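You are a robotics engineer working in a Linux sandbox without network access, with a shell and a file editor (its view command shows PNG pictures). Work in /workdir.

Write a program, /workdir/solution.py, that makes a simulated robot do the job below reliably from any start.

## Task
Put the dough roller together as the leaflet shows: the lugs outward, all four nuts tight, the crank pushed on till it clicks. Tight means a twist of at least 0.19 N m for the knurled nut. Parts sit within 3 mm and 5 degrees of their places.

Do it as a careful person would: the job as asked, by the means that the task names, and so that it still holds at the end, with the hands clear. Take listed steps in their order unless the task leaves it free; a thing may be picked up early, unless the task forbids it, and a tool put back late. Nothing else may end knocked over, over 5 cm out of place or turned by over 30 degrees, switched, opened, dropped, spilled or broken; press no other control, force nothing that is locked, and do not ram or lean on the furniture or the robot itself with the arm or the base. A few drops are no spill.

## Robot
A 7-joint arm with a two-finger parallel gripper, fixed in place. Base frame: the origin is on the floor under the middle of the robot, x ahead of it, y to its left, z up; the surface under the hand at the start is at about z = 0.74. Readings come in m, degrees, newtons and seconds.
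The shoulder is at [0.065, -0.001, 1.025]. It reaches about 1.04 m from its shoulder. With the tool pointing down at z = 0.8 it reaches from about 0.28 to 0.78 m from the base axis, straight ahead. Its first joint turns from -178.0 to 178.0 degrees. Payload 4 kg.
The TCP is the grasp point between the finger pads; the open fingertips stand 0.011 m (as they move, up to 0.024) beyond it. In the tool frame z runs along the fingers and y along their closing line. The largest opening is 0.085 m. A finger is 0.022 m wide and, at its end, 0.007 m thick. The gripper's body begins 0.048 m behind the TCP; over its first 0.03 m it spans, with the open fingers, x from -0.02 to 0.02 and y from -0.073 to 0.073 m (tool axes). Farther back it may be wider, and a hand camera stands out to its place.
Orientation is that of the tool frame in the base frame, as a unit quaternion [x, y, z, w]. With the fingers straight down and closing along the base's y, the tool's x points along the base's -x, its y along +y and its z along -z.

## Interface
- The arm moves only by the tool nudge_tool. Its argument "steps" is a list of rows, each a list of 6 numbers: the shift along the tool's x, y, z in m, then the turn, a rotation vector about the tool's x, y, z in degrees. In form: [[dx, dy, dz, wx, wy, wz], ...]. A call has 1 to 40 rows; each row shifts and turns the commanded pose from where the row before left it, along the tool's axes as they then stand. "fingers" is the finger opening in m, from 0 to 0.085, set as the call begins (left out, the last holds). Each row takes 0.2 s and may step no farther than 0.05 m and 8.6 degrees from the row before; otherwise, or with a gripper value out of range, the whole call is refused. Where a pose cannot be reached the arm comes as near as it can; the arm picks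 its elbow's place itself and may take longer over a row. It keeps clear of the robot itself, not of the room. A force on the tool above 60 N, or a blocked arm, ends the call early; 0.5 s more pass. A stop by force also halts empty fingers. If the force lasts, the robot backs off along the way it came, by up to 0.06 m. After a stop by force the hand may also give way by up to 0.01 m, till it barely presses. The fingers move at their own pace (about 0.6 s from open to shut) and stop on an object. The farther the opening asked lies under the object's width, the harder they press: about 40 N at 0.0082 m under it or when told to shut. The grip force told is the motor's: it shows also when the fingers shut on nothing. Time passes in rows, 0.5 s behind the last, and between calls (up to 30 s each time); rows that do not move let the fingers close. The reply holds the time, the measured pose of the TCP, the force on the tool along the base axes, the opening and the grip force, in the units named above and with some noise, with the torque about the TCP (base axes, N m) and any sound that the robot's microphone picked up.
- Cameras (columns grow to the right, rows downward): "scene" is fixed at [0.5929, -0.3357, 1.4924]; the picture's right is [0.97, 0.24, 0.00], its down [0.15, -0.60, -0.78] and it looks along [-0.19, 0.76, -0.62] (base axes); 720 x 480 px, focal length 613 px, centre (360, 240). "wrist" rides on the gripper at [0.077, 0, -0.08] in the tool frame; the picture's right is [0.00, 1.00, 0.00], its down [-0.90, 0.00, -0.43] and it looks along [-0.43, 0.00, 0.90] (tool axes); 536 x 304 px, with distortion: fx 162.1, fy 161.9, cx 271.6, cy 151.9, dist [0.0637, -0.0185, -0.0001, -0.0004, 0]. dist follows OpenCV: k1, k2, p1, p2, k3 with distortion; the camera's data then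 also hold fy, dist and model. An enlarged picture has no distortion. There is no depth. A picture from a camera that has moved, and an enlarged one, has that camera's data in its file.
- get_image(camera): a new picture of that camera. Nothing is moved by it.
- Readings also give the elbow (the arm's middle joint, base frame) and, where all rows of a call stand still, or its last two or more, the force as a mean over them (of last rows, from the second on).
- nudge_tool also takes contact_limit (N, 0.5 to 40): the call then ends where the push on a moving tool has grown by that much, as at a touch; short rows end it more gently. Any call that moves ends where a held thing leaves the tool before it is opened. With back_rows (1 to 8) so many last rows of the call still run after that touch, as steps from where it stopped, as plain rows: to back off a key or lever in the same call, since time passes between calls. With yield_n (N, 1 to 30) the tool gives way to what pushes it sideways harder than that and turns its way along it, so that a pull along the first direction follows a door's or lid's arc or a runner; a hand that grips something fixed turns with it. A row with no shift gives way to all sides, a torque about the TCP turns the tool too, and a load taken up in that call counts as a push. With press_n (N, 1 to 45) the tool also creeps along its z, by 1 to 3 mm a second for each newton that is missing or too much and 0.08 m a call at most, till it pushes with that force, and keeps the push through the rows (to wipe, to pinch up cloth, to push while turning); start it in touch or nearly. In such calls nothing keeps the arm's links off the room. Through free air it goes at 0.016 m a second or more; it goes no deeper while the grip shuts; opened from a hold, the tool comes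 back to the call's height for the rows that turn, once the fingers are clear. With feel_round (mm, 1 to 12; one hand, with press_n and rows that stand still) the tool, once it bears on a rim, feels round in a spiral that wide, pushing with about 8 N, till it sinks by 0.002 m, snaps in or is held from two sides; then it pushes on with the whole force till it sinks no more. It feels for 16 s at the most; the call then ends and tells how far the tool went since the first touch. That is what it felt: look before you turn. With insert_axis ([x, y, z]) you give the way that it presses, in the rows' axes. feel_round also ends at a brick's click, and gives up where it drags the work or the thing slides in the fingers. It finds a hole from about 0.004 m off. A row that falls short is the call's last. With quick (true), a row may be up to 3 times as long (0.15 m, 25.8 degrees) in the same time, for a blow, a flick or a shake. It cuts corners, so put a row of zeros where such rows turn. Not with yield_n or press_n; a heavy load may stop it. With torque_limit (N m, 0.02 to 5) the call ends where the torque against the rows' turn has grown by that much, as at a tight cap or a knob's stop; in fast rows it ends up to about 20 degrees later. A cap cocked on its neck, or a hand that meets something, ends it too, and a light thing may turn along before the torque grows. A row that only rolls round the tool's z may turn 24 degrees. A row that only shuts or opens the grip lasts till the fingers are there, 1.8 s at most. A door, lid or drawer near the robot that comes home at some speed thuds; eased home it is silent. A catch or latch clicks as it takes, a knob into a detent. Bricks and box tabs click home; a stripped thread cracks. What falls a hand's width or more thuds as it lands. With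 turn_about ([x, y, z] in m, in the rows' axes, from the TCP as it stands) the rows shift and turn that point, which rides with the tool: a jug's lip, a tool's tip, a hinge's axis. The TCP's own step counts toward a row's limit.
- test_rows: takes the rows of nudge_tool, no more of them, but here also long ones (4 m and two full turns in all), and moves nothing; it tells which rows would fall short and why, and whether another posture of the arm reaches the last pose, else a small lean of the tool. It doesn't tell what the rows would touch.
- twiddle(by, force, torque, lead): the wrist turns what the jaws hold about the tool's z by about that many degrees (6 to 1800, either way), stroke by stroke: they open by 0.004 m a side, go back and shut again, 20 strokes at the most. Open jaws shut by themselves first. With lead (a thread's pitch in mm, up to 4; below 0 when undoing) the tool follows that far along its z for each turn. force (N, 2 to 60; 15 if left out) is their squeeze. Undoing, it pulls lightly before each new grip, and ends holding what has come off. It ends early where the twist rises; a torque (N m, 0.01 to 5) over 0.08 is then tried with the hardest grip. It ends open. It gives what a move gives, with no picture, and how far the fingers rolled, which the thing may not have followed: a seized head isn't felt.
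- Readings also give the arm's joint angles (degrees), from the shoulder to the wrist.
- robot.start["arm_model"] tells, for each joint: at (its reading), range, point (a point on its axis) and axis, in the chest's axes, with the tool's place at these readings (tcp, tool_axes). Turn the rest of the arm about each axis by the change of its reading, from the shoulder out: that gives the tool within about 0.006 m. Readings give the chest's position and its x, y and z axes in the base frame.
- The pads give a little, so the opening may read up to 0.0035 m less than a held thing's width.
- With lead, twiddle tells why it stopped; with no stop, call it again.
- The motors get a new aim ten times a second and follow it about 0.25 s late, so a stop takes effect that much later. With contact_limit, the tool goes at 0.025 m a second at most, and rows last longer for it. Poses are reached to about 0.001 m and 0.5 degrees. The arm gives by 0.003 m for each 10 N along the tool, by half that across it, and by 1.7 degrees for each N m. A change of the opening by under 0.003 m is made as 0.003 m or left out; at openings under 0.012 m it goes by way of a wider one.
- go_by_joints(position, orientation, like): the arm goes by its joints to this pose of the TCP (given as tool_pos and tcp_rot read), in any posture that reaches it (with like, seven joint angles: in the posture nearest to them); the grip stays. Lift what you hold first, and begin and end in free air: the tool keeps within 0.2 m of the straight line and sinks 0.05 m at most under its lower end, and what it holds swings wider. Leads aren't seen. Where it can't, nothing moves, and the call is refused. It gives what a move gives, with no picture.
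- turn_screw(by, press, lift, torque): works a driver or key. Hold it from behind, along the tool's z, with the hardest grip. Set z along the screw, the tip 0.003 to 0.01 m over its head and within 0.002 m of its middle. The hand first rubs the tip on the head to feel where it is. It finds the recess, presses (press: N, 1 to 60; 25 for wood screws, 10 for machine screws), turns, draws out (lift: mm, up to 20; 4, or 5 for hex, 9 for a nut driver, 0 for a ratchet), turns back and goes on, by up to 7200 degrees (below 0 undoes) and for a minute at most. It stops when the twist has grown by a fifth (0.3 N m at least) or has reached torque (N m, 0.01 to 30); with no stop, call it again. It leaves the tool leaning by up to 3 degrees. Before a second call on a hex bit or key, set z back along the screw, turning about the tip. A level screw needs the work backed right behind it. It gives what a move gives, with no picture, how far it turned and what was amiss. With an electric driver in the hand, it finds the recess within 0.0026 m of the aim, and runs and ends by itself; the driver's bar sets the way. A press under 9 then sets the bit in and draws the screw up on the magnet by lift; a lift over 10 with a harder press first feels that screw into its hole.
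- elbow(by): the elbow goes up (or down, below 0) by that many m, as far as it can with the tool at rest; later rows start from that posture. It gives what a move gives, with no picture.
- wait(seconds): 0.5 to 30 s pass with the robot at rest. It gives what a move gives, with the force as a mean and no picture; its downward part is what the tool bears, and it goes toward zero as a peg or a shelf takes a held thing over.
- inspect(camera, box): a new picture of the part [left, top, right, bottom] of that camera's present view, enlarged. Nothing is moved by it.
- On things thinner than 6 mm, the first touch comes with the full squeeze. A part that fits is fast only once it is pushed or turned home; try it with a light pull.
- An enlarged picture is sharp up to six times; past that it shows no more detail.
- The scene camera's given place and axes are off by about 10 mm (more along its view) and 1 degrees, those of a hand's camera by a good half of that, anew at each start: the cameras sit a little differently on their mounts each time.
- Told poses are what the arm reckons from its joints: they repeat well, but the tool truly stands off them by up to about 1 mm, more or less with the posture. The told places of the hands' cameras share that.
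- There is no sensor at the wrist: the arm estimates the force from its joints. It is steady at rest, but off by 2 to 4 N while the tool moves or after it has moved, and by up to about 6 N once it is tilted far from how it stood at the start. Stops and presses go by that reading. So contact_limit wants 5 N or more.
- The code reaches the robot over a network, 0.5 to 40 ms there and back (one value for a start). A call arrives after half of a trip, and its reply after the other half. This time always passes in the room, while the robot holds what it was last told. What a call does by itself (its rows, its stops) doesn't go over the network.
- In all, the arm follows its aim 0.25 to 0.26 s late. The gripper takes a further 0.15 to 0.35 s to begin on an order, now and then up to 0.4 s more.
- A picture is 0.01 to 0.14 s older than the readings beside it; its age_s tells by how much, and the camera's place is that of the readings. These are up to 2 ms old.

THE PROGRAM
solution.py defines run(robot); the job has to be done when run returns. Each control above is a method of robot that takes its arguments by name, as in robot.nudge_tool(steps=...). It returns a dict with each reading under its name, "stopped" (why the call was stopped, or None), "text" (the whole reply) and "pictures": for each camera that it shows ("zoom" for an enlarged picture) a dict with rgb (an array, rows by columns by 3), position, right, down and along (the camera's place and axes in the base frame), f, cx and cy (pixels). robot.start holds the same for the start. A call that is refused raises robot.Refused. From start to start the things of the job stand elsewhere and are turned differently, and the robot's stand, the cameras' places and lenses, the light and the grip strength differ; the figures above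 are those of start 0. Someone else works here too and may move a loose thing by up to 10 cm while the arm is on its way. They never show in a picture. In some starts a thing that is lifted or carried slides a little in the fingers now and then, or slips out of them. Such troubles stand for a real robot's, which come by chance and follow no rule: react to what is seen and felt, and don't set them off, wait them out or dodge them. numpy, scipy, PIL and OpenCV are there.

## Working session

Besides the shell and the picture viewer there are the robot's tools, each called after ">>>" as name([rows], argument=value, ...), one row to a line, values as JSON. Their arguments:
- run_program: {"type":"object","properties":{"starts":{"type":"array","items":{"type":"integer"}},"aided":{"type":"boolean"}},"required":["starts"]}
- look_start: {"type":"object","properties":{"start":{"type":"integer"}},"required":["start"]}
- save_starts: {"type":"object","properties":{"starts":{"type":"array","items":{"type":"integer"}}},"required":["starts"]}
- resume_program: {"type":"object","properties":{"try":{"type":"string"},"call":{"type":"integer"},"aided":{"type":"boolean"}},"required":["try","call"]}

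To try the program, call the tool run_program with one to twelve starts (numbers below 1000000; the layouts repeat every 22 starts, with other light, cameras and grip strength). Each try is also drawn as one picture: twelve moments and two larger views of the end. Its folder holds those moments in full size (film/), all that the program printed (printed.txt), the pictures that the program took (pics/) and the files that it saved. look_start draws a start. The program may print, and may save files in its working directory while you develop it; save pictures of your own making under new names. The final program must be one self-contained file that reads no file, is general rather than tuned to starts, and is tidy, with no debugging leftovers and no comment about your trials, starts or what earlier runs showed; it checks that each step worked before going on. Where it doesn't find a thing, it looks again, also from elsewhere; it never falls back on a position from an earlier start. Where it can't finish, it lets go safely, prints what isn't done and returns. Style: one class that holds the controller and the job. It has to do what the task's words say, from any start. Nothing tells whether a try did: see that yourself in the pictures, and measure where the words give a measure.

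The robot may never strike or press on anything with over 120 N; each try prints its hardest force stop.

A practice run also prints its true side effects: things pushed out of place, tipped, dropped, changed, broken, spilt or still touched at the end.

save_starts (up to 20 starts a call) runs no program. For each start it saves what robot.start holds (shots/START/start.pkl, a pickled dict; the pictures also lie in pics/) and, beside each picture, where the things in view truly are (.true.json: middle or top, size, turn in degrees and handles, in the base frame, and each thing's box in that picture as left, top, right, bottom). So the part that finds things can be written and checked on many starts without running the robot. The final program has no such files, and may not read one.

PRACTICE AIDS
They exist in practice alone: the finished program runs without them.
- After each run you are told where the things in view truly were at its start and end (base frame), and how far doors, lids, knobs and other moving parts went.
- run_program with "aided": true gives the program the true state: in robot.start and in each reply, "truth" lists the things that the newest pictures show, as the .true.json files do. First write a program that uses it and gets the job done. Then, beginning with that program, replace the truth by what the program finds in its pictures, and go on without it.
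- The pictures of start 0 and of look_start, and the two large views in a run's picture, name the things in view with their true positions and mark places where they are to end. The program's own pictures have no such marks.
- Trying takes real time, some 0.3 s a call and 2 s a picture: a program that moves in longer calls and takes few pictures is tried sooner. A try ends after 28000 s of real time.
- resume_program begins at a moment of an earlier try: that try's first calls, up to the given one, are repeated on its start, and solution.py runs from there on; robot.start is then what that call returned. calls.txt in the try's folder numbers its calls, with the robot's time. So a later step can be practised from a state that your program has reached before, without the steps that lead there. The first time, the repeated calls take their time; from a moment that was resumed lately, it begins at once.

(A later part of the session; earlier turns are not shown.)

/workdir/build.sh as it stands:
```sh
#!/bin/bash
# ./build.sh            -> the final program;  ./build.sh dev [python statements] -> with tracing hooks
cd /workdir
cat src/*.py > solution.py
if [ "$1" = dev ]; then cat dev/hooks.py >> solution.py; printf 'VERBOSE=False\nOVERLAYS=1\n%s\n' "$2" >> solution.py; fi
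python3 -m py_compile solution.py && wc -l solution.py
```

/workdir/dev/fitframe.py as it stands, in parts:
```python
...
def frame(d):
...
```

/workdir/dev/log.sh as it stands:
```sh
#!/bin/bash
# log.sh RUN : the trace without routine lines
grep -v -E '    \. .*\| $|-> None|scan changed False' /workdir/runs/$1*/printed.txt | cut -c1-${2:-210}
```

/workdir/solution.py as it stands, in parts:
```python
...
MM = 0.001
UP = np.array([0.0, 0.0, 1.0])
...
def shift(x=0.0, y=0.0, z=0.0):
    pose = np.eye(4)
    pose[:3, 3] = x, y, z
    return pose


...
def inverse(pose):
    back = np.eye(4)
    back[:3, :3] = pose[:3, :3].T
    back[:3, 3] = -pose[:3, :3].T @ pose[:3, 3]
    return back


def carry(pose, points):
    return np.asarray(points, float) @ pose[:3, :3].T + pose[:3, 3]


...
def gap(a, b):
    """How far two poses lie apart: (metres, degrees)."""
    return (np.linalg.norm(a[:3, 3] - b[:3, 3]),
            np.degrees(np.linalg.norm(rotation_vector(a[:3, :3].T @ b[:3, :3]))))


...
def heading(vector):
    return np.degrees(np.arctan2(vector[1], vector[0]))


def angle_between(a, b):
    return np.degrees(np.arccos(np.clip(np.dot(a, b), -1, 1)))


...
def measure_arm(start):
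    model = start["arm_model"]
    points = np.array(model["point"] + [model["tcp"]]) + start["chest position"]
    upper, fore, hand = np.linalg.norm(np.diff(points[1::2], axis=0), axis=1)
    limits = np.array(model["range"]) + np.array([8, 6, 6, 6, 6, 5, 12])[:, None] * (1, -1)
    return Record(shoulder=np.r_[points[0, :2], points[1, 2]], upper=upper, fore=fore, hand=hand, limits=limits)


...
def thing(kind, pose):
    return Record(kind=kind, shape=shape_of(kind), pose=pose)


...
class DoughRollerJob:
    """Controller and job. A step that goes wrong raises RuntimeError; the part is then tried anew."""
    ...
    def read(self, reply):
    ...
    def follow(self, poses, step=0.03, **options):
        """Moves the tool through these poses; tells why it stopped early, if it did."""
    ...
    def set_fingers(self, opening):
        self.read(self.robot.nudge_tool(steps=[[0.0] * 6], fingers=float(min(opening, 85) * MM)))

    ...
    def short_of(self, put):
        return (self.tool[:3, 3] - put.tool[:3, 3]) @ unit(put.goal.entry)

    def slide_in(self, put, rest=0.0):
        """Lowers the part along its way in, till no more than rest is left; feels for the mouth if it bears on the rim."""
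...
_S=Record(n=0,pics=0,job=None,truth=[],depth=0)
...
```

View /workdir/start0/pics/000_scene.png

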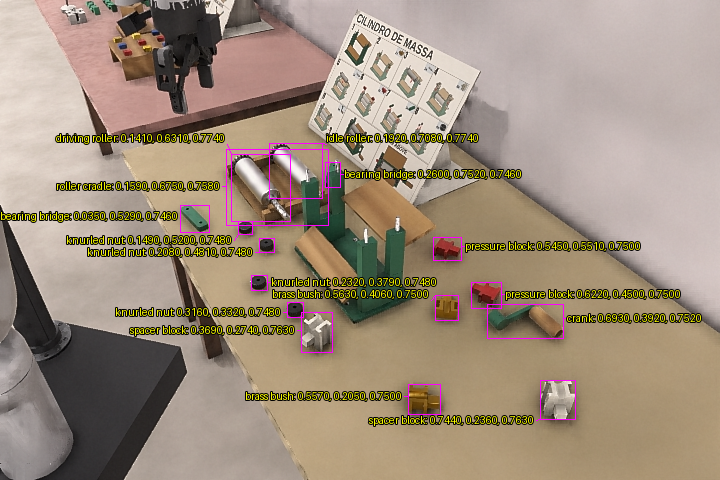

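```bash
cd /workdir
cat > dev/exp_head.py <<'E'

import pickle as _pk
def _job(robot,run,pic):
    st=_pk.load(open(f'/workdir/runs/{run}/states.pkl','rb'))[pic]
    j=DoughRollerJob.__new__(DoughRollerJob); j.robot=robot; j.held=None; j.tumbled=set(); j.way=[]
    j.arm=measure_arm(_pk.load(open('/workdir/shots/0/start.pkl','rb')))
    j.read(robot.start); j.fixed=[thing(*t) for t in st['fixed']]; j.loose=[]; j.frame=j.fixed[0]; j.table=st['table']
    return j,st
def _odd(r): return ' / '.join(l for l in r['text'].split('\n') if l.split(':')[0] not in ('clock','tool_pos','tcp_rot','wrist_force','torque','opening','grip_force','joint angles','elbow','chest position','chest axes') and l.strip() and not l.startswith('truth'))
def _show(j,tag):
    F=inverse(j.frame.pose); t=F@j.tool; r=j.reply
    print(tag,'t',r['clock'],'pos',np.round(t[:3,3]*1000,2).tolist(),'yaw',round(heading(t[:3,1]),1),'lean',round(angle_between(t[:3,2],-UP),2),'F',np.round(F[:3,:3]@r['wrist_force'],1).tolist(),'T',r['torque'],'op',r['opening'],r['grip_force'],'j',np.round(r['joint angles']).tolist(),'|',_odd(r)[:300],flush=True)
def _truth(j,name):
    j.read(j.robot.get_image(camera='wrist'))
    for t in j.reply.get('truth',[]):
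        if name in t['name']: print('   truth',t['name'],np.round(carry(inverse(j.frame.pose),t['centre'])*1000,1).tolist(),t['yaw'],t['tilt'])
E
cat > /tmp/e.py <<'E'
def run(robot):
    j,st=_job(robot,'010_start0',111)
    X=j.frame.pose[:3,0]
    def step(d,tag,**k):
        v=j.tool[:3,:3].T@X*d*MM
        j.read(robot.nudge_tool(steps=[[*map(float,v),0,0,0]]+[[0.0]*6]*3,**k)); _show(j,tag)
    _show(j,'start'); _truth(j,'crank')
    for k in range(5): step(-2,'in')
    for k in range(40):
        step(-1,'push')
        if np.dot(j.reply['wrist_force'],X)>45: break
    _truth(j,'crank'); _truth(j,'driving')
    for k in range(30):
        step(1.5,'pull')
        if np.dot(j.reply['wrist_force'],X)<-40: break
    _truth(j,'crank'); _truth(j,'driving')
E
cat src/*.py dev/exp_head.py /tmp/e.py > solution.py; sed -n 468,474p runs/010_start0/calls.txt
```

```text
468 1495.4 s nudge_tool
469 1497.3 s nudge_tool
470 1499.0 s nudge_tool
471 1500.7 s nudge_tool
472 1502.0 s nudge_tool
473 1502.7 s nudge_tool
474 1503.5 s nudge_tool
```

>>> resume_program(try="010_start0", call=470, aided=true)

```text
start 0: the program crashed; ended at 2595 s after 1 calls; force stops 0; side effects: roller crank is still touched; picture: runs/011_start0/film.png
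truly, at the start (base frame, m): brass bush middle [0.563, 0.406, 0.75], turned 95.0 degrees; brass bush middle [0.557, 0.205, 0.75], turned 8.0 degrees; spacer block middle [0.369, 0.274, 0.763], turned -120.0 degrees; spacer block middle [0.744, 0.236, 0.763], turned -78.0 degrees; pressure block middle [0.545, 0.551, 0.75], turned -15.0 degrees; pressure block middle [0.622, 0.45, 0.75], turned 163.0 degrees; driving roller middle [0.141, 0.631, 0.774], turned -135.0 degrees; idle roller middle [0.192, 0.708, 0.774], turned -135.0 degrees; bearing bridge middle [0.035, 0.529, 0.746], turned -127.0 degrees; bearing bridge middle [0.26, 0.752, 0.746], turned -173.0 degrees; knurled nut middle [0.232, 0.379, 0.748], turned 83.0 degrees; knurled nut middle [0.149, 0.52, 0.748], turned 146.0 degrees; knurled nut middle [0.316, 0.332, 0.748], turned 157.0 degrees; knurled nut middle [0.208, 0.481, 0.748], turned 118.0 degrees; crank middle [0.693, 0.392, 0.752], turned 45.0 degrees; roller cradle middle [0.159, 0.675, 0.758], turned -45.0 degrees
truly, at the end (base frame, m): brass bush middle [0.457, 0.377, 0.82], turned -45.0 degrees; brass bush middle [0.307, 0.527, 0.82], turned 134.0 degrees; spacer block middle [0.307, 0.527, 0.865], turned 135.0 degrees; spacer block middle [0.457, 0.377, 0.865], turned -45.0 degrees; pressure block middle [0.457, 0.377, 0.898], turned -45.0 degrees; pressure block middle [0.307, 0.527, 0.898], turned 135.0 degrees; driving roller middle [0.4, 0.443, 0.836], turned -135.0 degrees; idle roller middle [0.382, 0.452, 0.887], turned -135.0 degrees; bearing bridge middle [0.313, 0.521, 0.914], turned 136.0 degrees; bearing bridge middle [0.451, 0.384, 0.914], turned 134.0 degrees; knurled nut middle [0.43, 0.364, 0.928], turned 45.0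 degrees; knurled nut middle [0.241, 0.85, 0.75], turned -136.0 degrees; knurled nut middle [0.292, 0.5, 0.927], turned 96.0 degrees; crank middle [0.543, 0.339, 0.83], turned 45.0 degrees
start t 2594.7 pos [154.87, 0.18, 107.56] yaw -89.9 lean 3.85 F [1.6, 2.7, -0.2] T [-0.1, 0.54, 0.03] op 0.0241 39.8 j [36.0, 44.0, 0.0, 79.0, -5.0, 58.0, -79.0] | joints allow a turn about the tool's z of: [130.0, -300.0]
Traceback (most recent call last):
  File "solution.py", line 1464, in run
    _show(j,'start'); _truth(j,'crank')
                      ~~~~~~^^^^^^^^^^^
  File "solution.py", line 1455, in _truth
    j.read(j.robot.get_image(camera='wrist'))
    ~~~~~~^^^^^^^^^^^^^^^^^^^^^^^^^^^^^^^^^^^
  File "solution.py", line 852, in read
    self.tool = shift(*reply["tool_pos"])
                       ~~~~~^^^^^^^^^^^^
KeyError: 'tool_pos'
```

```bash
cd /workdir
cat > /tmp/e.py <<'E'

def _odd(r): return ' / '.join(l for l in r['text'].split('\n') if l.split(':')[0] not in ('clock','tool_pos','tcp_rot','wrist_force','torque','opening','grip_force','joint angles','elbow','chest position','chest axes',"joints allow a turn about the tool's z of") and l.strip() and not l.startswith('truth'))
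def _show(j,tag):
    F=inverse(j.frame.pose); t=F@j.tool; r=j.reply
    print('X',tag,'t',r['clock'],'pos',np.round(t[:3,3]*1000,2).tolist(),'yaw',round(heading(t[:3,1]),1),'lean',round(angle_between(t[:3,2],-UP),2),'F',np.round(F[:3,:3]@r['wrist_force'],1).tolist(),'T',r['torque'],'op',r['opening'],r['grip_force'],'j',np.round(r['joint angles']).tolist(),'|',_odd(r)[:300],flush=True)
def _truth(j,name):
    r=j.robot.get_image(camera='wrist')
    for t in r.get('truth',[]):
        if name in t['name']: print('X   truth',t['name'],np.round(carry(inverse(j.frame.pose),t['centre'])*1000,1).tolist(),t['yaw'],t['tilt'])
_NUT=[0]
def _screw(j,put):
    n=_NUT[0]; _NUT[0]+=1
    robot=j.robot
    j.follow([shift(z=0.002)@put.tool],0.003,contact_limit=6); _show(j,f'nut{n} down'); j.short_of(put)
    part,j.held=j.held,None
    def roll(a,per=24,**k):
        c=int(np.ceil(abs(a)/per)); s=j.read(robot.nudge_tool(steps=[[0,0,0,0,0,a/c]]*c,**k)); _show(j,f'roll {a:.0f} {k}'); return s
    def tw(**k): j.read(robot.twiddle(**k)); _show(j,f'twiddle {k}')
    if n==1:
        for _ in range(4):
            tw(by=1440,force=15,torque=0.3,lead=1.0)
            if j.reply['stopped']: break
        _truth(j,'nut')
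        if _S.strip:
          for t in (0.3,0.45,0.6,0.8,1.1,1.5,2.5):
            tw(by=60,force=15,torque=t,lead=1.0); _truth(j,'nut')
    else:
        top=j.tool.copy(); turned=0
        for k in range(12):
            j.set_fingers(34)
            j7=j.reply['joint angles'][6]
            roll(j7-150)
            centre=put.tool[:3,3]+UP*max(0,6.4-turned/360-0.4)*MM
            want=j.tool.copy(); want[:3,3]=centre; 
            if gap(want,j.tool)[0]>0.0007: j.follow([want])
            j.set_fingers(24 if n!=2 else 0); _show(j,'grip')
            a=j.reply['joint angles'][6]
            s=roll(300,24 if n!=3 else 12,torque_limit=0.3)
            turned+=a-j.reply['joint angles'][6]
            print('X turned',turned)
            if s: break
        j.read(robot.wait(seconds=0.5)); _show(j,'wait')
        _truth(j,'nut')
        if n==3:
            j.set_fingers(0)
            for k in range(8):
                j.read(robot.nudge_tool(steps=[[0,0,0,0,0,2.0]]+[[0.0]*6]*3)); _show(j,'creep')
                if abs(j.reply['torque'][2])>0.6: break
        for t in (0.3,0.3,0.4): tw(by=400,force=15,torque=t,lead=1.0)
        _truth(j,'nut')
    j.held=part
def _press(j,put):
    X=j.frame.pose[:3,0]; robot=j.robot
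    def step(d,tag,**k):
        v=j.tool[:3,:3].T@X*d*MM
        j.read(robot.nudge_tool(steps=[[*map(float,v),0,0,0]]+[[0.0]*6]*3,**k)); _show(j,tag)
    _show(j,'start'); _truth(j,'crank')
    j.slide_in(put,0.012); _show(j,'slid')
    for k in range(40):
        step(-1,'push')
        if np.dot(j.reply['wrist_force'],X)>42: break
    _truth(j,'crank'); _truth(j,'driving')
    for k in range(30):
        step(1.5,'pull')
        if np.dot(j.reply['wrist_force'],X)<-40: break
    _truth(j,'crank'); _truth(j,'driving')
    raise SystemExit
DoughRollerJob.screw_down=_screw; DoughRollerJob.press_on=_press
_S.strip=True
E
./build.sh dev 'VERBOSE=False;OVERLAYS=1'; cat /tmp/e.py >> solution.py
```

```text
1551 solution.py
```

>>> run_program(starts=[0,1], aided=true)

```text
start 0: the program crashed; ended at 530 s after 243 calls; force stops 0; side effects: roller spacer0 is still touched; picture: runs/012_start0/film.png
truly, at the start (base frame, m): brass bush middle [0.563, 0.406, 0.75], turned 95.0 degrees; brass bush middle [0.557, 0.205, 0.75], turned 8.0 degrees; spacer block middle [0.369, 0.274, 0.763], turned -120.0 degrees; spacer block middle [0.744, 0.236, 0.763], turned -78.0 degrees; pressure block middle [0.545, 0.551, 0.75], turned -15.0 degrees; pressure block middle [0.622, 0.45, 0.75], turned 163.0 degrees; driving roller middle [0.141, 0.631, 0.774], turned -135.0 degrees; idle roller middle [0.192, 0.708, 0.774], turned -135.0 degrees; bearing bridge middle [0.035, 0.529, 0.746], turned -127.0 degrees; bearing bridge middle [0.26, 0.752, 0.746], turned -173.0 degrees; knurled nut middle [0.232, 0.379, 0.748], turned 83.0 degrees; knurled nut middle [0.149, 0.52, 0.748], turned 146.0 degrees; knurled nut middle [0.316, 0.332, 0.748],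 turned 157.0 degrees; knurled nut middle [0.208, 0.481, 0.748], turned 118.0 degrees; crank middle [0.693, 0.392, 0.752], turned 45.0 degrees; roller cradle middle [0.159, 0.675, 0.758], turned -45.0 degrees
truly, at the end (base frame, m): brass bush middle [0.457, 0.378, 0.82], turned -45.0 degrees; brass bush middle [0.307, 0.528, 0.82], turned 135.0 degrees; spacer block middle [0.307, 0.527, 1.052], turned 135.0 degrees; spacer block middle [0.744, 0.236, 0.763], turned -78.0 degrees; pressure block middle [0.545, 0.551, 0.75], turned -15.0 degrees; pressure block middle [0.622, 0.45, 0.75], turned 163.0 degrees; driving roller middle [0.395, 0.441, 0.829], turned 45.0 degrees; idle roller middle [0.192, 0.708, 0.774], turned -135.0 degrees; bearing bridge middle [0.035, 0.529, 0.746], turned -127.0 degrees; bearing bridge middle [0.26, 0.752, 0.746], turned -173.0 degrees; knurled nut middle [0.232, 0.379, 0.748], turned 83.0 degrees; knurled nut middle [0.149, 0.52, 0.748], turned 146.0 degrees; knurled nut middle [0.316, 0.332, 0.748], turned 157.0 degrees; knurled nut middle [0.208, 0.481, 0.748], turned 118.0 degrees; crank middle [0.693, 0.392, 0.752], turned 45.0 degrees; roller cradle middle [0.159, 0.675, 0.758], turned -45.0 degrees
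e tool got
[229| 70] short 20.62 off [-0.45, 0.25, 20.62] F [-0.4, -0.1, -0.5]
spacer: the spacer did not go in
[232| 71] sight_held share 0.79 342 x [0.3, 0.15, -0.14] [-0.01, 1.46, 0.03] [-96.2, 0.0, 288.3] yaw -179.9 tilt 1.4 err [0.2, -0.0, 1.0] yaw 135.1 vs 135.0 tilt 1
[234| 72] sight_held share 0.82 342 x [0.01, -0.01, -0.06] [-0.01, -0.0, 0.02] [-97.3, -0.2, 160.8] yaw -179.9 tilt 0.3 err [-0.4, 0.3, 0.6] yaw 135.1 vs 135.0 tilt 0
[234| 72] sight_frame share 0.82 162 x [-0.11, -0.01, 0.55, -0.17, -0.47, -0.15]
[238| 72] settled [-0.89, -0.09, -0.2] 0.21 lean 4>-180 j4 60 j7 -114
[239| 72]    . nudge_tool 19 {'contact_limit': 6.0} t 508.0 F [2.2, 1.8, -0.3] T [-0.38, 0.3, -0.01] op 0.0148 40.0 j [70.0, 46.0, 3.0, 65.0, 2.0, 70.0, -114.0] | stopped in row 16: the force on the tool changed by as much as was asked; the commanded pose now lies on the row's line, as far along as the tool got
[239| 72] short 21.4 off [-0.18, 0.47, 21.4] F [0.3, 2.8, -0.3]
[240| 72]    . nudge_tool 3 {'press_n': 8.0, 'feel_round': 2.0, 'insert_axis': [-0.065, 0.005, 0.998]} t 525.1 F [4.6, -9.0, 8.7] T [-0.28, 0.27, -0.43] op 0.0152 39.5 j [70.0, 47.0, 3.0, 64.0, 1.0, 71.0, -113.0] | the tool went since the first touch: [0.0001, 0.0002, -0.0011]
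[240| 72] short 20.0 off [-0.18, 0.61, 20.0] F [9.6, -3.1, 8.7]
[241| 72]    . nudge_tool 6 {'contact_limit': 6.0} t 526.1 F [2.1, 0.3, 0.4] T [-0.1, 0.28, -0.14] op 0.0148 39.5 j [70.0, 47.0, 3.0, 64.0, 1.0, 71.0, -113.0] | stopped in row 3: the force on the tool changed by as much as was asked; the commanded pose now lies on the row's line, as far along as the tool got
[241| 72] short 20.0 off [-0.25, 0.4, 20.0] F [1.3, 1.7, 0.4]
spacer: the spacer did not go in
[243| 72] END wall 350 cpu 30
Traceback (most recent call last):
  File "solution.py", line 1547, in run
    try: _run(_Spy(robot))
         ~~~~^^^^^^^^^^^^^
  File "solution.py", line 1441, in run
    DoughRollerJob(robot).run()
    ~~~~~~~~~~~~~~~~~~~~~~~~~^^
  File "solution.py", line 1436, in run
    self.fit(kind, pose, entry)
    ~~~~~~~~^^^^^^^^^^^^^^^^^^^
  File "solution.py", line 1488, in g
    r=f(self,*a,**k)
  File "solution.py", line 1429, in fit
    raise RuntimeError(f"a {kind} could not be fitted")
RuntimeError: a spacer could not be fitted

start 1: the program crashed; ended at 1345 s after 466 calls; force stops 0; side effects: none; picture: runs/012_start1/film.png
truly, at the start (base frame, m): brass bush middle [0.455, 0.082, 0.75], turned -92.0 degrees; brass bush middle [0.503, -0.009, 0.75], turned -85.0 degrees; spacer block middle [0.212, 0.321, 0.763], turned 63.0 degrees; spacer block middle [0.612, 0.14, 0.763], turned -67.0 degrees; pressure block middle [0.339, 0.245, 0.75], turned 141.0 degrees; pressure block middle [0.577, 0.274, 0.75], turned 71.0 degrees; driving roller middle [0.065, 0.55, 0.774], turned -138.0 degrees; idle roller middle [0.119, 0.625, 0.774], turned -138.0 degrees; bearing bridge middle [0.288, 0.593, 0.746], turned -53.0 degrees; bearing bridge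 middle [0.242, 0.219, 0.746], turned 77.0 degrees; knurled nut middle [0.151, 0.395, 0.748], turned -84.0 degrees; knurled nut middle [0.513, 0.476, 0.748], turned 34.0 degrees; knurled nut middle [0.504, 0.394, 0.748], turned -63.0 degrees; knurled nut middle [0.542, 0.187, 0.748], turned -155.0 degrees; crank middle [0.674, 0.336, 0.752], turned 22.0 degrees
truly, at the end (base frame, m): brass bush middle [0.272, 0.492, 0.82], turned 135.0 degrees; spacer block middle [0.422, 0.343, 0.853], turned -45.0 degrees; spacer block middle [0.271, 0.492, 0.853], turned 135.0 degrees; pressure block middle [0.272, 0.492, 0.886], turned 135.0 degrees; pressure block middle [0.422, 0.342, 0.886], turned -45.0 degrees; driving roller middle [0.361, 0.404, 0.829], turned 45.0 degrees; idle roller middle [0.346, 0.417, 0.875], turned -135.0 degrees; bearing bridge middle [0.415, 0.348, 0.902], turned -46.0 degrees; bearing bridge middle [0.278, 0.486, 0.902], turned -45.0 degrees; knurled nut middle [0.299, 0.506, 0.917], turned -34.0 degrees; knurled nut middle [0.395, 0.328, 0.917], turned 85.0 degrees; knurled nut middle [0.257, 0.465, 0.916], turned -147.0 degrees; crank middle [0.674, 0.336, 0.752], turned 22.0 degrees
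ue': 0.4, 'lead': 1.0} t 1335.3 pos [96.98, -30.01, 201.04] yaw 148.2 lean 0.58 F [-2.3, 0.1, 0.0] T [-0.2, -0.25, 0.09] op 0.0384 0.0 j [84.0, 40.0, 68.0, 93.0, -39.0, 74.0, -175.0] | mean force: [-1.58, 1.69, -0.11] / fingers rolled: 400.0 / strokes: 3
X   truth knurled nut [-96.8, 28.8, 177.6] -34.0 0
X   truth knurled nut [97.0, -28.8, 177.5] 85.0 0
X   truth knurled nut [127.2, 95.0, 8.5] -63.0 0
X   truth knurled nut [-97.4, -29.9, 176.6] -147.0 0
[464|120] == fitted nut clock 1338.2
[464|120] choose nut STAGE w26 cost 5 at [128.1, 95.8, 0.0] yaw 44.4 tilt 0.0 lean 10>59 j4 57 j7 -23 4.6s
nut: the hand did not get where it was to go (None)
[466|120] END wall 955 cpu 61
Traceback (most recent call last):
  File "solution.py", line 1416, in fit
    self.take(kind, seat)
    ~~~~~~~~~^^^^^^^^^^^^
  File "solution.py", line 1347, in take
    if self.pick(plan):
       ~~~~~~~~~^^^^^^
  File "solution.py", line 1283, in pick
    self.fly(way)
    ~~~~~~~~^^^^^
  File "solution.py", line 901, in fly
    self.leave()
    ~~~~~~~~~~^^
  File "solution.py", line 896, in leave
    self.move(way[max(ahead, 2):])
    ~~~~~~~~~^^^^^^^^^^^^^^^^^^^^^
  File "solution.py", line 1488, in g
    r=f(self,*a,**k)
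  File "solution.py", line 881, in move
    raise RuntimeError(f"the hand did not get where it was to go ({stop})")
RuntimeError: the hand did not get where it was to go (None)

During handling of the above exception, another exception occurred:

Traceback (most recent call last):
  File "solution.py", line 1547, in run
    try: _run(_Spy(robot))
         ~~~~^^^^^^^^^^^^^
  File "solution.py", line 1441, in run
    DoughRollerJob(robot).run()
    ~~~~~~~~~~~~~~~~~~~~~~~~~^^
  File "solution.py", line 1436, in run
    self.fit(kind, pose, entry)
    ~~~~~~~~^^^^^^^^^^^^^^^^^^^
  File "solution.py", line 1488, in g
    r=f(self,*a,**k)
  File "solution.py", line 1428, in fit
    self.leave()
    ~~~~~~~~~~^^
  File "solution.py", line 896, in leave
    self.move(way[max(ahead, 2):])
    ~~~~~~~~~^^^^^^^^^^^^^^^^^^^^^
  File "solution.py", line 1488, in g
    r=f(self,*a,**k)
  File "solution.py", line 881, in move
    raise RuntimeError(f"the hand did not get where it was to go ({stop})")
RuntimeError: the hand did not get where it was to go (None)
```

```bash
cd /workdir; ls runs
```

```text
002_start0
003_start0
004_start0
005_start2
006_start2
007_start0
008_start0
009_start0
010_start0
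011_start0
012_start0
012_start1
```

```bash
cd /workdir; grep -E '^X|short|settled|nut:' runs/012_start1/printed.txt | sed -n '/nut0/,$p' | cut -c1-290 | sed -e 's/mean force: \[[^]]*\]//' -e 's/; the commanded pose.*//' | head -120
```

```text
X nut0 down t 659.8 pos [-96.95, 27.96, 203.77] yaw 15.0 lean 0.32 F [-0.9, 1.7, 0.7] T [-0.05, -0.05, 0.27] op 0.0252 40.7 j [65.0, 39.0, 0.0, 70.0, 0.0, 72.0, -5.0] | stopped in row 6: the force on the tool changed by as much as was asked
[342| 94] short 5.34 off [-0.57, -0.33, 5.34] F [-0.9, 1.7, 0.7]
X roll -155 {} t 663.6 pos [-95.96, 28.39, 204.17] yaw 169.8 lean 0.16 F [0.8, 2.1, 0.2] T [-0.19, 0.19, -0.03] op 0.034 0.1 j [36.0, 55.0, -68.0, 69.0, 49.0, 86.0, 118.0] | 
X grip t 664.9 pos [-97.3, 27.89, 204.07] yaw 169.9 lean 0.16 F [-1.9, 3.0, 0.0] T [-0.13, 0.21, 0.09] op 0.0256 18.7 j [37.0, 55.0, -68.0, 69.0, 49.0, 86.0, 118.0] | 
X roll 300 {'torque_limit': 0.3} t 669.8 pos [-96.03, 28.03, 203.47] yaw -130.4 lean 0.15 F [-0.1, 0.7, -0.1] T [0.07, -0.07, 0.13] op 0.0252 18.2 j [96.0, 54.0, 74.0, 72.0, -51.0, 88.0, -116.0] | 
X turned 234.5
X roll -266 {} t 675.2 pos [-96.17, 27.47, 203.47] yaw 136.3 lean 0.25 F [-0.5, 1.5, -1.9] T [-0.2, 0.17, 0.19] op 0.0344 0.1 j [37.0, 54.0, -66.0, 69.0, 48.0, 85.0, 85.0] | 
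X grip t 677.0 pos [-97.16, 28.74, 204.47] yaw 136.0 lean 0.25 F [-3.0, 3.5, -2.0] T [-0.22, 0.1, -0.01] op 0.0252 5.8 j [37.0, 54.0, -66.0, 69.0, 48.0, 85.0, 85.0] | 
X roll 300 {'torque_limit': 0.3} t 683.6 pos [-97.09, 28.81, 203.97] yaw -93.8 lean 0.34 F [-2.3, 1.1, 0.4] T [-0.35, -0.24, 0.21] op 0.0252 5.6 j [86.0, 43.0, 42.0, 71.0, -28.0, 77.0, -94.0] | stopped in row 11: the torque grew by the amount asked
X turned 413.5
X wait t 684.6 pos [-97.09, 28.81, 203.97] yaw -93.7 lean 0.25 F [-2.3, 1.1, 0.1] T [-0.34, -0.25, 0.25] op 0.0252 5.5 j [86.0, 43.0, 42.0, 71.0, -28.0, 76.0, -94.0] | 
X   truth knurled nut [-96.8, 28.8, 180.6] 87.0 0
X   truth knurled nut [127.2, 95.0, 8.5] -63.0 0
X   truth knurled nut [300.7, -24.2, 8.5] -155.0 0
X twiddle {'by': 400, 'force': 15, 'torque': 0.3, 'lead': 1.0} t 717.4 pos [-97.59, 28.88, 203.47] yaw -133.8 lean 0.42 F [-1.3, -0.2, -0.9] T [-0.25, -0.13, 0.08] op 0.0384 0.0 j [80.0, 40.0, 30.0, 71.0, -20.0, 74.0, -139.0] |  / fingers rolled: 400.0 / stro
X twiddle {'by': 400, 'force': 15, 'torque': 0.3, 'lead': 1.0} t 759.3 pos [-96.88, 28.32, 202.77] yaw 6.2 lean 1.2 F [-0.6, 0.4, -0.9] T [-0.04, -0.01, 0.07] op 0.0384 0.0 j [59.0, 40.0, -10.0, 69.0, 5.0, 72.0, -17.0] |  / fingers rolled: 400.0 / strokes: 4
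X twiddle {'by': 400, 'force': 15, 'torque': 0.4, 'lead': 1.0} t 792.4 pos [-96.39, 29.38, 202.67] yaw -34.0 lean 1.61 F [-0.1, 1.4, -0.6] T [-0.08, 0.15, -0.02] op 0.0384 0.1 j [62.0, 39.0, -2.0, 69.0, 0.0, 72.0, -53.0] |  / fingers rolled: 400.0 / strokes: 4
X   truth knurled nut [-96.8, 28.8, 177.6] -34.0 0
X   truth knurled nut [127.2, 95.0, 8.5] -63.0 0
X   truth knurled nut [300.7, -24.2, 8.5] -155.0 0
[380|101] settled [-0.16, -0.71, -0.02] 0.59 lean 0>-73 j4 82 j7 -7
X nut1 down t 832.9 pos [-96.91, -28.96, 203.67] yaw 14.9 lean 0.37 F [-1.6, 0.2, -0.3] T [-0.15, -0.13, 0.12] op 0.0252 40.9 j [66.0, 31.0, -2.0, 84.0, 1.0, 65.0, -8.0] | stopped in row 6: the force on the tool changed by as much as was asked
[381|101] short 4.98 off [-0.1, -0.22, 4.98] F [-1.6, 0.2, -0.3]
X twiddle {'by': 1440, 'force': 15, 'torque': 0.3, 'lead': 1.0} t 897.4 pos [-96.84, -28.75, 201.67] yaw -175.2 lean 0.77 F [-2.1, 0.2, -0.6] T [0.01, -0.08, 0.14] op 0.038 0.2 j [92.0, 36.0, 43.0, 84.0, -26.0, 70.0, -175.0] |  / fingers rolled: 910.0 / stro
X twiddle {'by': 1440, 'force': 15, 'torque': 0.3, 'lead': 1.0} t 956.9 pos [-96.99, -29.17, 200.57] yaw -175.7 lean 0.34 F [-1.6, 0.7, -0.9] T [-0.09, -0.21, 0.16] op 0.038 0.0 j [94.0, 36.0, 45.0, 85.0, -27.0, 69.0, -176.0] |  / fingers rolled: 720.0 / str
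X twiddle {'by': 1440, 'force': 15, 'torque': 0.3, 'lead': 1.0} t 1020.8 pos [-96.98, -29.6, 199.97] yaw -143.2 lean 0.16 F [-1.6, -0.9, 0.4] T [-0.16, -0.05, 0.11] op 0.0376 0.1 j [88.0, 34.0, 35.0, 85.0, -20.0, 67.0, -148.0] |  / fingers rolled: 506.0 / str
X   truth knurled nut [-96.8, 28.8, 177.6] -34.0 0
X   truth knurled nut [127.2, 95.0, 8.5] -63.0 0
X   truth knurled nut [-97.4, -29.9, 176.6] -127.0 0
X twiddle {'by': 60, 'force': 15, 'torque': 0.3, 'lead': 1.0} t 1032.9 pos [-96.77, -29.95, 200.17] yaw -157.6 lean 0.25 F [-1.8, 0.4, -1.3] T [0.01, -0.3, 0.25] op 0.0392 0.0 j [90.0, 35.0, 38.0, 85.0, -22.0, 68.0, -161.0] |  / fingers rolled: 1.0 / strokes
X   truth knurled nut [-96.8, 28.8, 177.6] -34.0 0
X   truth knurled nut [127.2, 95.0, 8.5] -63.0 0
X   truth knurled nut [-97.4, -29.9, 176.6] -128.0 0
X twiddle {'by': 60, 'force': 15, 'torque': 0.45, 'lead': 1.0} t 1051.8 pos [-96.91, -29.95, 200.47] yaw -113.5 lean 0.36 F [-1.1, 0.5, -0.8] T [0.11, 0.01, 0.02] op 0.0376 0.0 j [83.0, 33.0, 26.0, 85.0, -15.0, 66.0, -123.0] |  / fingers rolled: 16.0 / strok
X   truth knurled nut [-96.8, 28.8, 177.6] -34.0 0
X   truth knurled nut [127.2, 95.0, 8.5] -63.0 0
X   truth knurled nut [-97.4, -29.9, 176.6] -126.0 0
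X twiddle {'by': 60, 'force': 15, 'torque': 0.6, 'lead': 1.0} t 1067.7 pos [-96.84, -29.74, 200.47] yaw -144.3 lean 0.25 F [-0.1, 2.1, -0.3] T [-0.11, 0.16, 0.02] op 0.0392 0.1 j [87.0, 34.0, 33.0, 85.0, -19.0, 67.0, -150.0] |  / fingers rolled: 47.0 / strokes
X   truth knurled nut [-96.8, 28.8, 177.6] -34.0 0
X   truth knurled nut [127.2, 95.0, 8.5] -63.0 0
X   truth knurled nut [-97.4, -29.9, 176.6] -142.0 0
X twiddle {'by': 60, 'force': 15, 'torque': 0.8, 'lead': 1.0} t 1082.7 pos [-96.98, -29.45, 200.37] yaw -142.8 lean 0.46 F [-1.7, 1.4, -0.3] T [-0.31, -0.16, 0.14] op 0.0384 0.1 j [95.0, 37.0, 47.0, 85.0, -28.0, 70.0, -142.0] |  / fingers rolled: 60.0 / stro
X   truth knurled nut [-96.8, 28.8, 177.6] -34.0 0
X   truth knurled nut [127.2, 95.0, 8.5] -63.0 0
X   truth knurled nut [-97.4, -29.9, 176.6] -145.0 0
X twiddle {'by': 60, 'force': 15, 'torque': 1.1, 'lead': 1.0} t 1096.2 pos [-96.77, -29.95, 200.07] yaw -140.4 lean 0.67 F [-2.6, -0.1, -0.7] T [-0.2, -0.24, 0.15] op 0.0384 0.0 j [94.0, 36.0, 45.0, 85.0, -26.0, 69.0, -141.0] |  / fingers rolled: 60.0 / stro
X   truth knurled nut [-96.8, 28.8, 177.6] -34.0 0
X   truth knurled nut [127.2, 95.0, 8.5] -63.0 0
X   truth knurled nut [-97.4, -29.9, 176.6] -145.0 0
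X twiddle {'by': 60, 'force': 15, 'torque': 1.5, 'lead': 1.0} t 1110.7 pos [-95.92, -29.52, 200.07] yaw -138.5 lean 0.58 F [-1.4, 0.3, 0.1] T [-0.11, 0.04, 0.03] op 0.0384 0.0 j [92.0, 36.0, 43.0, 85.0, -25.0, 68.0, -140.0] |  / fingers rolled: 60.0 / strokes:
X   truth knurled nut [-96.8, 28.8, 177.6] -34.0 0
X   truth knurled nut [127.2, 95.0, 8.5] -63.0 0
X   truth knurled nut [-97.4, -29.9, 176.6] -146.0 0
X twiddle {'by': 60, 'force': 15, 'torque': 2.5, 'lead': 1.0} t 1124.0 pos [-96.91, -29.24, 199.87] yaw -136.8 lean 0.36 F [-0.8, 0.7, -0.7] T [-0.03, -0.03, 0.02] op 0.0388 0.0 j [91.0, 35.0, 40.0, 85.0, -24.0, 68.0, -139.0] |  / fingers rolled: 60.0 / stro
X   truth knurled nut [-96.8, 28.8, 177.6] -34.0 0
X   truth knurled nut [127.2, 95.0, 8.5] -63.0 0
X   truth knurled nut [-97.4, -29.9, 176.6] -147.0 0
[441|118] settled [0.26, -0.19, 0.08] 0.24 lean 0>90 j4 89 j7 1
X nut2 down t 1213.2 pos [97.05, -29.09, 204.14] yaw 0.3 lean 0.23 F [-0.1, -0.3, -0.8] T [0.08, -0.11, 0.25] op 0.0252 40.7 j [43.0, 27.0, -2.0, 91.0, 1.0, 62.0, 0.0] | stopped in row 6: the force on the tool changed by as much as was asked
[442|118] short 5.18 off [-0.24, -0.26, 5.18] F [-0.1, -0.3, -0.8]
X roll -150 {} t 1217.0 pos [97.75, -29.23, 204.64] yaw 150.3 lean 0.47 F [-0.8, 0.9, 0.2] T [-0.28, 0.07, 0.1] op 0.0344 0.0 j [4.0, 53.0, -82.0, 89.0, 52.0, 84.0, 107.0] | 
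X grip t 1218.1 pos [96.97, -29.02, 204.54] yaw 150.4 lean 0.47 F [-3.5, 2.5, 0.9] T [-0.26, -0.07, 0.29] op 0.0252 41.0 j [4.0, 53.0, -82.0, 89.0, 52.0, 84.0, 107.0] | 
X roll 300 {'torque_limit': 0.3} t 1222.7 pos [97.19, -29.23, 203.64] yaw -150.0 lean 0.01 F [-0.8, -1.3, -1.8] T [-0.1, -0.12, 0.08] op 0.0252 40.1 j [88.0, 52.0, 87.0, 93.0, -52.0, 86.0, -103.0] | 
X turned 210.0
X roll -253 {} t 1227.5 pos [97.4, -29.59, 204.24] yaw 103.5 lean 0.11 F [-0.0, 1.1, 0.6] T [-0.03, 0.17, 0.02] op 0.0344 0.0 j [5.0, 51.0, -78.0, 89.0, 50.0, 82.0, 62.0] | 
X grip t 1229.4 pos [97.68, -28.74, 204.04] yaw 103.3 lean 0.25 F [0.5, 0.6, 0.2] T [0.17, 0.03, 0.21] op 0.026 40.7 j [5.0, 51.0, -78.0, 89.0, 50.0, 82.0, 62.0] | 
X roll 300 {'torque_limit': 0.3} t 1233.9 pos [97.11, -28.46, 203.24] yaw 162.9 lean 0.16 F [1.6, -3.3, -0.5] T [0.07, 0.03, 0.19] op 0.026 40.8 j [88.0, 58.0, 95.0, 92.0, -58.0, 93.0, -146.0] | 
X turned 417.4
X roll -296 {} t 1240.0 pos [97.26, -28.03, 204.94] yaw 99.4 lean 0.36 F [-0.7, 0.7, 1.1] T [-0.08, 0.04, 0.12] op 0.0348 0.1 j [4.0, 55.0, -84.0, 89.0, 55.0, 86.0, 54.0] | 
X grip t 1241.8 pos [96.9, -28.81, 203.64] yaw 99.2 lean 0.34 F [-2.3, 3.2, -0.7] T [-0.01, -0.03, -0.15] op 0.0256 40.8 j [4.0, 55.0, -84.0, 89.0, 55.0, 86.0, 54.0] | 
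X roll 300 {'torque_limit': 0.3} t 1242.7 pos [96.97, -28.88, 203.64] yaw 87.8 lean 0.25 F [-1.2, 0.1, -0.3] T [-0.01, -0.04, 0.18] op 0.0256 41.0 j [5.0, 50.0, -77.0, 89.0, 49.0, 81.0, 47.0] | stopped in row 2: the torque grew by the amount asked
X turned 424.4
X wait t 1243.7 pos [97.04, -28.81, 203.64] yaw 87.9 lean 0.16 F [-1.6, -0.5, -0.3] T [0.02, -0.04, 0.17] op 0.0256 41.0 j [5.0, 50.0, -77.0, 89.0, 49.0, 81.0, 47.0] | 
X   truth knurled nut [-96.8, 28.8, 177.6] -34.0 0
X   truth knurled nut [97.0, -28.8, 180.5] -159.0 0
X   truth knurled nut [127.2, 95.0, 8.5] -63.0 0
X   truth knurled nut [-97.4, -29.9, 176.6] -147.0 0
X twiddle {'by': 400, 'force': 15, 'torque': 0.3, 'lead': 1.0} t 1268.2 pos [97.33, -29.23, 202.44] yaw -131.8 lean 0.42 F [-0.8, 0.4, -0.9] T [0.03, -0.05, -0.01] op 0.0384 0.0 j [67.0, 30.0, 35.0, 92.0, -19.0, 65.0, -114.0] |  / fingers rolled: 400.0 / str
X twiddle {'by': 400, 'force': 15, 'torque': 0.3, 'lead': 1.0} t 1301.7 pos [97.04, -28.81, 201.84] yaw -171.6 lean 0.35 F [-1.8, 0.2, -0.5] T [-0.08, -0.34, 0.23] op 0.0384 0.0 j [72.0, 31.0, 43.0, 92.0, -23.0, 66.0, -150.0] |  / fingers rolled: 400.0 / str
X twiddle {'by': 400, 'force': 15, 'torque': 0.4, 'lead': 1.0} t 1335.3 pos [96.98, -30.01, 201.04] yaw 148.2 lean 0.58 F [-2.3, 0.1, 0.0] T [-0.2, -0.25, 0.09] op 0.0384 0.0 j [84.0, 40.0, 68.0, 93.0, -39.0, 74.0, -175.0] |  / fingers rolled: 400.0 / stroke
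X   truth knurled nut [-96.8, 28.8, 177.6] -34.0 0
X   truth knurled nut [97.0, -28.8, 177.5] 85.0 0
X   truth knurled nut [127.2, 95.0, 8.5] -63.0 0
X   truth knurled nut [-97.4, -29.9, 176.6] -147.0 0
nut: the hand did not get where it was to go (None)
```

```bash
cd /workdir; grep -E '^X twiddle' runs/012_start1/printed.txt | sed -e 's/pos.*|//' | cut -c1-290 | sed -n 4,13p; grep -c heard runs/012_start1/printed.txt;  dev/log.sh 012_start0 200 | sed -e 's/; the commanded.*//' | sed -n '/choose spacer/,$p' | head -60
```

```text
X twiddle {'by': 1440, 'force': 15, 'torque': 0.3, 'lead': 1.0} t 897.4  mean force: [-1.23, 1.59, -0.52] / fingers rolled: 910.0 / strokes: 6
X twiddle {'by': 1440, 'force': 15, 'torque': 0.3, 'lead': 1.0} t 956.9  mean force: [-0.55, 1.52, -0.75] / fingers rolled: 720.0 / strokes: 5
X twiddle {'by': 1440, 'force': 15, 'torque': 0.3, 'lead': 1.0} t 1020.8  mean force: [-1.73, 0.54, 0.39] / fingers rolled: 506.0 / strokes: 6 / stopped: the twist at the wrist rose to the torque asked for
X twiddle {'by': 60, 'force': 15, 'torque': 0.3, 'lead': 1.0} t 1032.9  mean force: [-1.13, 1.51, -1.25] / fingers rolled: 1.0 / strokes: 2 / stopped: the twist at the wrist rose to the torque asked for
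X twiddle {'by': 60, 'force': 15, 'torque': 0.45, 'lead': 1.0} t 1051.8  mean force: [-0.21, 1.38, -0.75] / fingers rolled: 16.0 / strokes: 2 / stopped: the twist at the wrist rose to the torque asked for
X twiddle {'by': 60, 'force': 15, 'torque': 0.6, 'lead': 1.0} t 1067.7  mean force: [1.3, 1.45, -0.29] / fingers rolled: 47.0 / strokes: 2 / stopped: the twist at the wrist rose to the torque asked for
X twiddle {'by': 60, 'force': 15, 'torque': 0.8, 'lead': 1.0} t 1082.7  mean force: [-0.24, 2.15, -0.29] / fingers rolled: 60.0 / strokes: 2
X twiddle {'by': 60, 'force': 15, 'torque': 1.1, 'lead': 1.0} t 1096.2  mean force: [-1.82, 1.79, -0.55] / fingers rolled: 60.0 / strokes: 2
X twiddle {'by': 60, 'force': 15, 'torque': 1.5, 'lead': 1.0} t 1110.7  mean force: [-1.06, 1.2, 0.22] / fingers rolled: 60.0 / strokes: 2
X twiddle {'by': 60, 'force': 15, 'torque': 2.5, 'lead': 1.0} t 1124.0  mean force: [-0.09, 1.03, -0.69] / fingers rolled: 60.0 / strokes: 2
0
[164| 58] choose spacer seat w15 cost 25 at [115.2, -126.6, 0.1] yaw -74.6 tilt 0.0 lean 10>-75 j4 126 j7 40 2.7s
[171| 60] sight_lying True 0.87 [114.8, -127.2, 0.7] yaw -74.5 tilt 0.0 err [-0.4, -0.5, 0.4] yaw -119.5 vs -120.0 tilt 0
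[177| 61] sight_held share 0.81 298 x [0.44, -0.24, -0.06] [-0.01, 0.3, -0.03] [114.4, -125.9, 287.7] yaw -74.6 tilt 0.7 err [-0.9, -0.6, 0.3] yaw -119.6 vs -119.0 tilt 1
[180| 62] sight_held share 0.82 299 x [-0.0, 0.05, -0.08] [-0.0, -0.04, -0.01] [-97.8, -0.1, 159.8] yaw 179.8 tilt 0.4 err [0.5, 0.6, 0.7] yaw 134.7 vs 135.0 tilt 0
[180| 62] sight_frame share 0.78 191 x [-0.16, 0.29, 0.25, -0.01, -0.27, -0.25]
[182| 62] settled [0.08, -0.04, 0.46] 0.17 lean 9>-180 j4 56 j7 -118
[183| 62]    . nudge_tool 19 {'contact_limit': 6.0} t 334.8 F [0.5, 0.6, -0.3] T [-0.05, -0.03, 0.03] op 0.0148 39.8 j [71.0, 48.0, -0.0, 61.0, 9.0, 75.0, -119.0] | stopped in row 15: the force on the
[183| 62] short 20.96 off [0.23, 0.23, 20.96] F [-0.1, 0.8, -0.3]
[184| 62]    . nudge_tool 3 {'press_n': 8.0, 'feel_round': 2.0, 'insert_axis': [-0.165, -0.001, 0.986]} t 351.9 F [1.0, -3.4, 9.2] T [-0.4, 0.13, -0.32] op 0.0152 39.6 j [71.0, 48.0, 0.0, 61.0, 8.0, 7
[184| 62] short 19.96 off [0.09, -0.34, 19.96] F [3.1, -1.7, 9.2]
[185| 62]    . nudge_tool 6 {'contact_limit': 6.0} t 352.9 F [2.1, -1.7, 1.5] T [-0.29, 0.22, -0.01] op 0.0148 40.1 j [72.0, 48.0, 1.0, 61.0, 8.0, 75.0, -119.0] | stopped in row 3: the force on the to
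[185| 62] short 19.96 off [-0.05, 0.09, 19.96] F [2.7, 0.3, 1.5]
spacer: the spacer did not go in
[188| 63] sight_held share 0.77 312 x [0.08, 0.21, -0.77] [0.01, 1.31, 0.01] [-96.1, 0.3, 288.1] yaw 180.0 tilt 1.3 err [-0.5, 0.2, 0.8] yaw 134.9 vs 135.0 tilt 1
[190| 64] sight_held share 0.81 312 x [0.02, 0.0, -0.06] [0.01, -0.01, 0.01] [-97.2, -0.2, 159.8] yaw 180.0 tilt 0.2 err [-0.4, 0.2, 0.6] yaw 135.0 vs 135.0 tilt 0
[190| 64] sight_frame share 0.77 190 x [-0.01, 0.25, 0.32, 0.05, -0.35, -0.04]
[192| 64] settled [0.01, 0.02, 0.37] 0.15 lean 8>180 j4 57 j7 -117
[193| 64]    . nudge_tool 19 {'contact_limit': 6.0} t 367.0 F [1.5, 0.5, 0.0] T [-0.16, 0.1, 0.08] op 0.0148 39.7 j [72.0, 48.0, 2.0, 62.0, 6.0, 74.0, -118.0] | stopped in row 15: the force on the too
[193| 64] short 21.17 off [-0.41, 0.0, 21.17] F [0.7, 1.4, -0.0]
[194| 64]    . nudge_tool 3 {'press_n': 8.0, 'feel_round': 2.0, 'insert_axis': [-0.146, 0.002, 0.989]} t 384.1 F [0.3, -3.4, 8.5] T [-0.41, 0.42, -0.3] op 0.0152 39.1 j [72.0, 48.0, 2.0, 63.0, 6.0, 72
[194| 64] short 20.47 off [-0.12, -0.28, 20.47] F [2.6, -2.2, 8.5]
[195| 64]    . nudge_tool 6 {'contact_limit': 6.0} t 385.2 F [3.5, -1.1, 1.2] T [-0.44, 0.54, -0.16] op 0.0152 39.7 j [72.0, 48.0, 2.0, 62.0, 6.0, 73.0, -116.0] | stopped in row 3: the force on the to
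[195| 64] short 20.47 off [-0.12, 0.15, 20.47] F [3.3, 1.7, 1.2]
spacer: the spacer did not go in
[198| 65] sight_held share 0.78 327 x [0.28, -0.02, -0.24] [-0.0, 1.53, 0.03] [-96.2, 0.1, 288.0] yaw 179.9 tilt 1.7 err [0.2, 0.2, 0.5] yaw 134.9 vs 135.0 tilt 2
[200| 66] sight_held share 0.84 327 x [-0.0, -0.01, -0.05] [-0.01, -0.04, 0.02] [-97.5, 0.4, 160.3] yaw 179.9 tilt 0.2 err [0.0, -0.2, 0.2] yaw 134.8 vs 135.0 tilt 0
[200| 66] sight_frame share 0.79 181 x [0.05, -0.06, 0.27, 0.13, -0.49, -0.21]
[204| 66] settled [-0.12, 0.22, -0.01] 0.55 lean 7>-180 j4 58 j7 -116
[205| 66]    . nudge_tool 19 {'contact_limit': 6.0} t 402.9 F [2.5, 0.1, 1.2] T [-0.03, 0.39, 0.04] op 0.0148 39.2 j [71.0, 47.0, 3.0, 63.0, 4.0, 72.0, -116.0] | stopped in row 16: the force on the to
[205| 66] short 21.19 off [-0.04, 0.42, 21.19] F [1.7, 1.8, 1.2]
[206| 66]    . nudge_tool 3 {'press_n': 8.0, 'feel_round': 2.0, 'insert_axis': [-0.113, 0.004, 0.994]} t 420.0 F [7.3, -0.1, 6.0] T [-0.38, 0.37, -0.48] op 0.0152 39.8 j [72.0, 47.0, 4.0, 64.0, 4.0, 7
[206| 66] short 20.39 off [-0.68, -0.5, 20.39] F [5.2, 5.1, 6.0]
[207| 66]    . nudge_tool 6 {'contact_limit': 6.0} t 421.1 F [1.5, 0.1, -1.7] T [-0.2, 0.21, -0.07] op 0.0152 39.8 j [72.0, 47.0, 4.0, 64.0, 4.0, 72.0, -115.0] | stopped in row 3: the force on the too
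[207| 66] short 20.19 off [-0.75, -0.43, 20.19] F [1.0, 1.1, -1.7]
spacer: the spacer did not go in
[210| 67] sight_held share 0.81 329 x [0.45, 0.04, -0.42] [0.0, 0.35, 0.03] [-96.4, -0.1, 288.5] yaw 180.0 tilt 0.4 err [0.2, 0.7, 0.3] yaw 134.9 vs 134.0 tilt 0
[212| 68] sight_held share 0.82 329 x [-0.01, -0.01, -0.05] [-0.0, -0.03, 0.03] [-97.7, 0.2, 160.0] yaw 180.0 tilt 0.0 err [-0.3, -0.1, 0.8] yaw 134.9 vs 135.0 tilt 0
[212| 68] sight_frame share 0.79 181 x [-0.14, 0.17, 0.14, -0.03, -0.42, -0.26]
[213| 68] settled [-0.08, -0.07, 0.21] 0.07 lean 6>180 j4 58 j7 -116
[214| 68]    . nudge_tool 19 {'contact_limit': 6.0} t 432.8 F [1.3, 0.3, 1.0] T [-0.14, 0.15, 0.12] op 0.0152 39.8 j [72.0, 47.0, 5.0, 63.0, 3.0, 72.0, -115.0] | stopped in row 15: the force on the to
[214| 68] short 21.71 off [-0.21, 0.48, 21.71] F [0.7, 1.1, 1.0]
[215| 68]    . nudge_tool 3 {'press_n': 8.0, 'feel_round': 2.0, 'insert_axis': [-0.114, 0.002, 0.993]} t 449.9 F [1.9, 3.3, 6.4] T [-0.14, 0.34, 0.28] op 0.0152 39.9 j [72.0, 47.0, 5.0, 64.0, 2.0, 71.
[215| 68] short 20.61 off [-0.07, -0.37, 20.61] F [-1.0, 3.7, 6.4]
[216| 68]    . nudge_tool 6 {'contact_limit': 6.0} t 450.9 F [2.8, 3.2, -0.4] T [-0.16, 0.44, 0.05] op 0.0152 39.9 j [72.0, 47.0, 5.0, 64.0, 2.0, 71.0, -115.0] | stopped in row 3: the force on the too
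[216| 68] short 20.61 off [-0.0, -0.58, 20.61] F [-0.3, 4.2, -0.4]
spacer: the spacer did not go in
[219| 69] sight_held share 0.84 329 x [0.2, -0.23, -0.25] [-0.0, 1.16, -0.04] [-96.6, 1.0, 290.7] yaw -179.9 tilt 1.1 err [-0.3, -0.0, 0.3] yaw 135.1 vs 136.0 tilt 1
[222| 70] sight_held share 0.85 329 x [0.01, 0.01, -0.08] [-0.0, -0.02, -0.03] [-97.0, 0.2, 160.8] yaw -179.9 tilt 0.3 err [0.0, 0.4, 0.6] yaw 135.1 vs 135.0 tilt 0
[222| 70] sight_frame share 0.82 179 x [0.19, 0.07, 0.24, 0.05, -0.4, -0.27]
[226| 70] settled [0.1, 0.54, -0.18] 0.25 lean 5>-180 j4 59 j7 -115
[227| 70]    . nudge_tool 19 {'contact_limit': 6.0} t 471.6 F [1.6, 0.8, 0.0] T [-0.32, 0.18, 0.0] op 0.0148 39.7 j [70.0, 47.0, 2.0, 64.0, 4.0, 72.0, -116.0] | stopped in row 16: the force on the too
[227| 70] short 21.12 off [-0.31, 0.53, 21.12] F [0.6, 1.7, -0.0]
[228| 70]    . nudge_tool 3 {'press_n': 8.0, 'feel_round': 2.0, 'insert_axis': [-0.096, -0.001, 0.995]} t 488.7 F [-0.6, -2.6, 6.1] T [-0.12, 0.2, -0.27] op 0.0152 39.7 j [70.0, 47.0, 2.0, 65.0, 4.0, 
[228| 70] short 20.62 off [-0.45, 0.11, 20.62] F [1.4, -2.3, 6.1]
[229| 70]    . nudge_tool 6 {'contact_limit': 6.0} t 489.7 F [-0.3, 0.2, -0.5] T [-0.21, 0.11, -0.07] op 0.0148 39.8 j [70.0, 47.0, 2.0, 64.0, 4.0, 71.0, -115.0] | stopped in row 3: the force on the t
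[229| 70] short 20.62 off [-0.45, 0.25, 20.62] F [-0.4, -0.1, -0.5]
spacer: the spacer did not go in
[232| 71] sight_held share 0.79 342 x [0.3, 0.15, -0.14] [-0.01, 1.46, 0.03] [-96.2, 0.0, 288.3] yaw -179.9 tilt 1.4 err [0.2, -0.0, 1.0] yaw 135.1 vs 135.0 tilt 1
[234| 72] sight_held share 0.82 342 x [0.01, -0.01, -0.06] [-0.01, -0.0, 0.02] [-97.3, -0.2, 160.8] yaw -179.9 tilt 0.3 err [-0.4, 0.3, 0.6] yaw 135.1 vs 135.0 tilt 0
[234| 72] sight_frame share 0.82 162 x [-0.11, -0.01, 0.55, -0.17, -0.47, -0.15]
```

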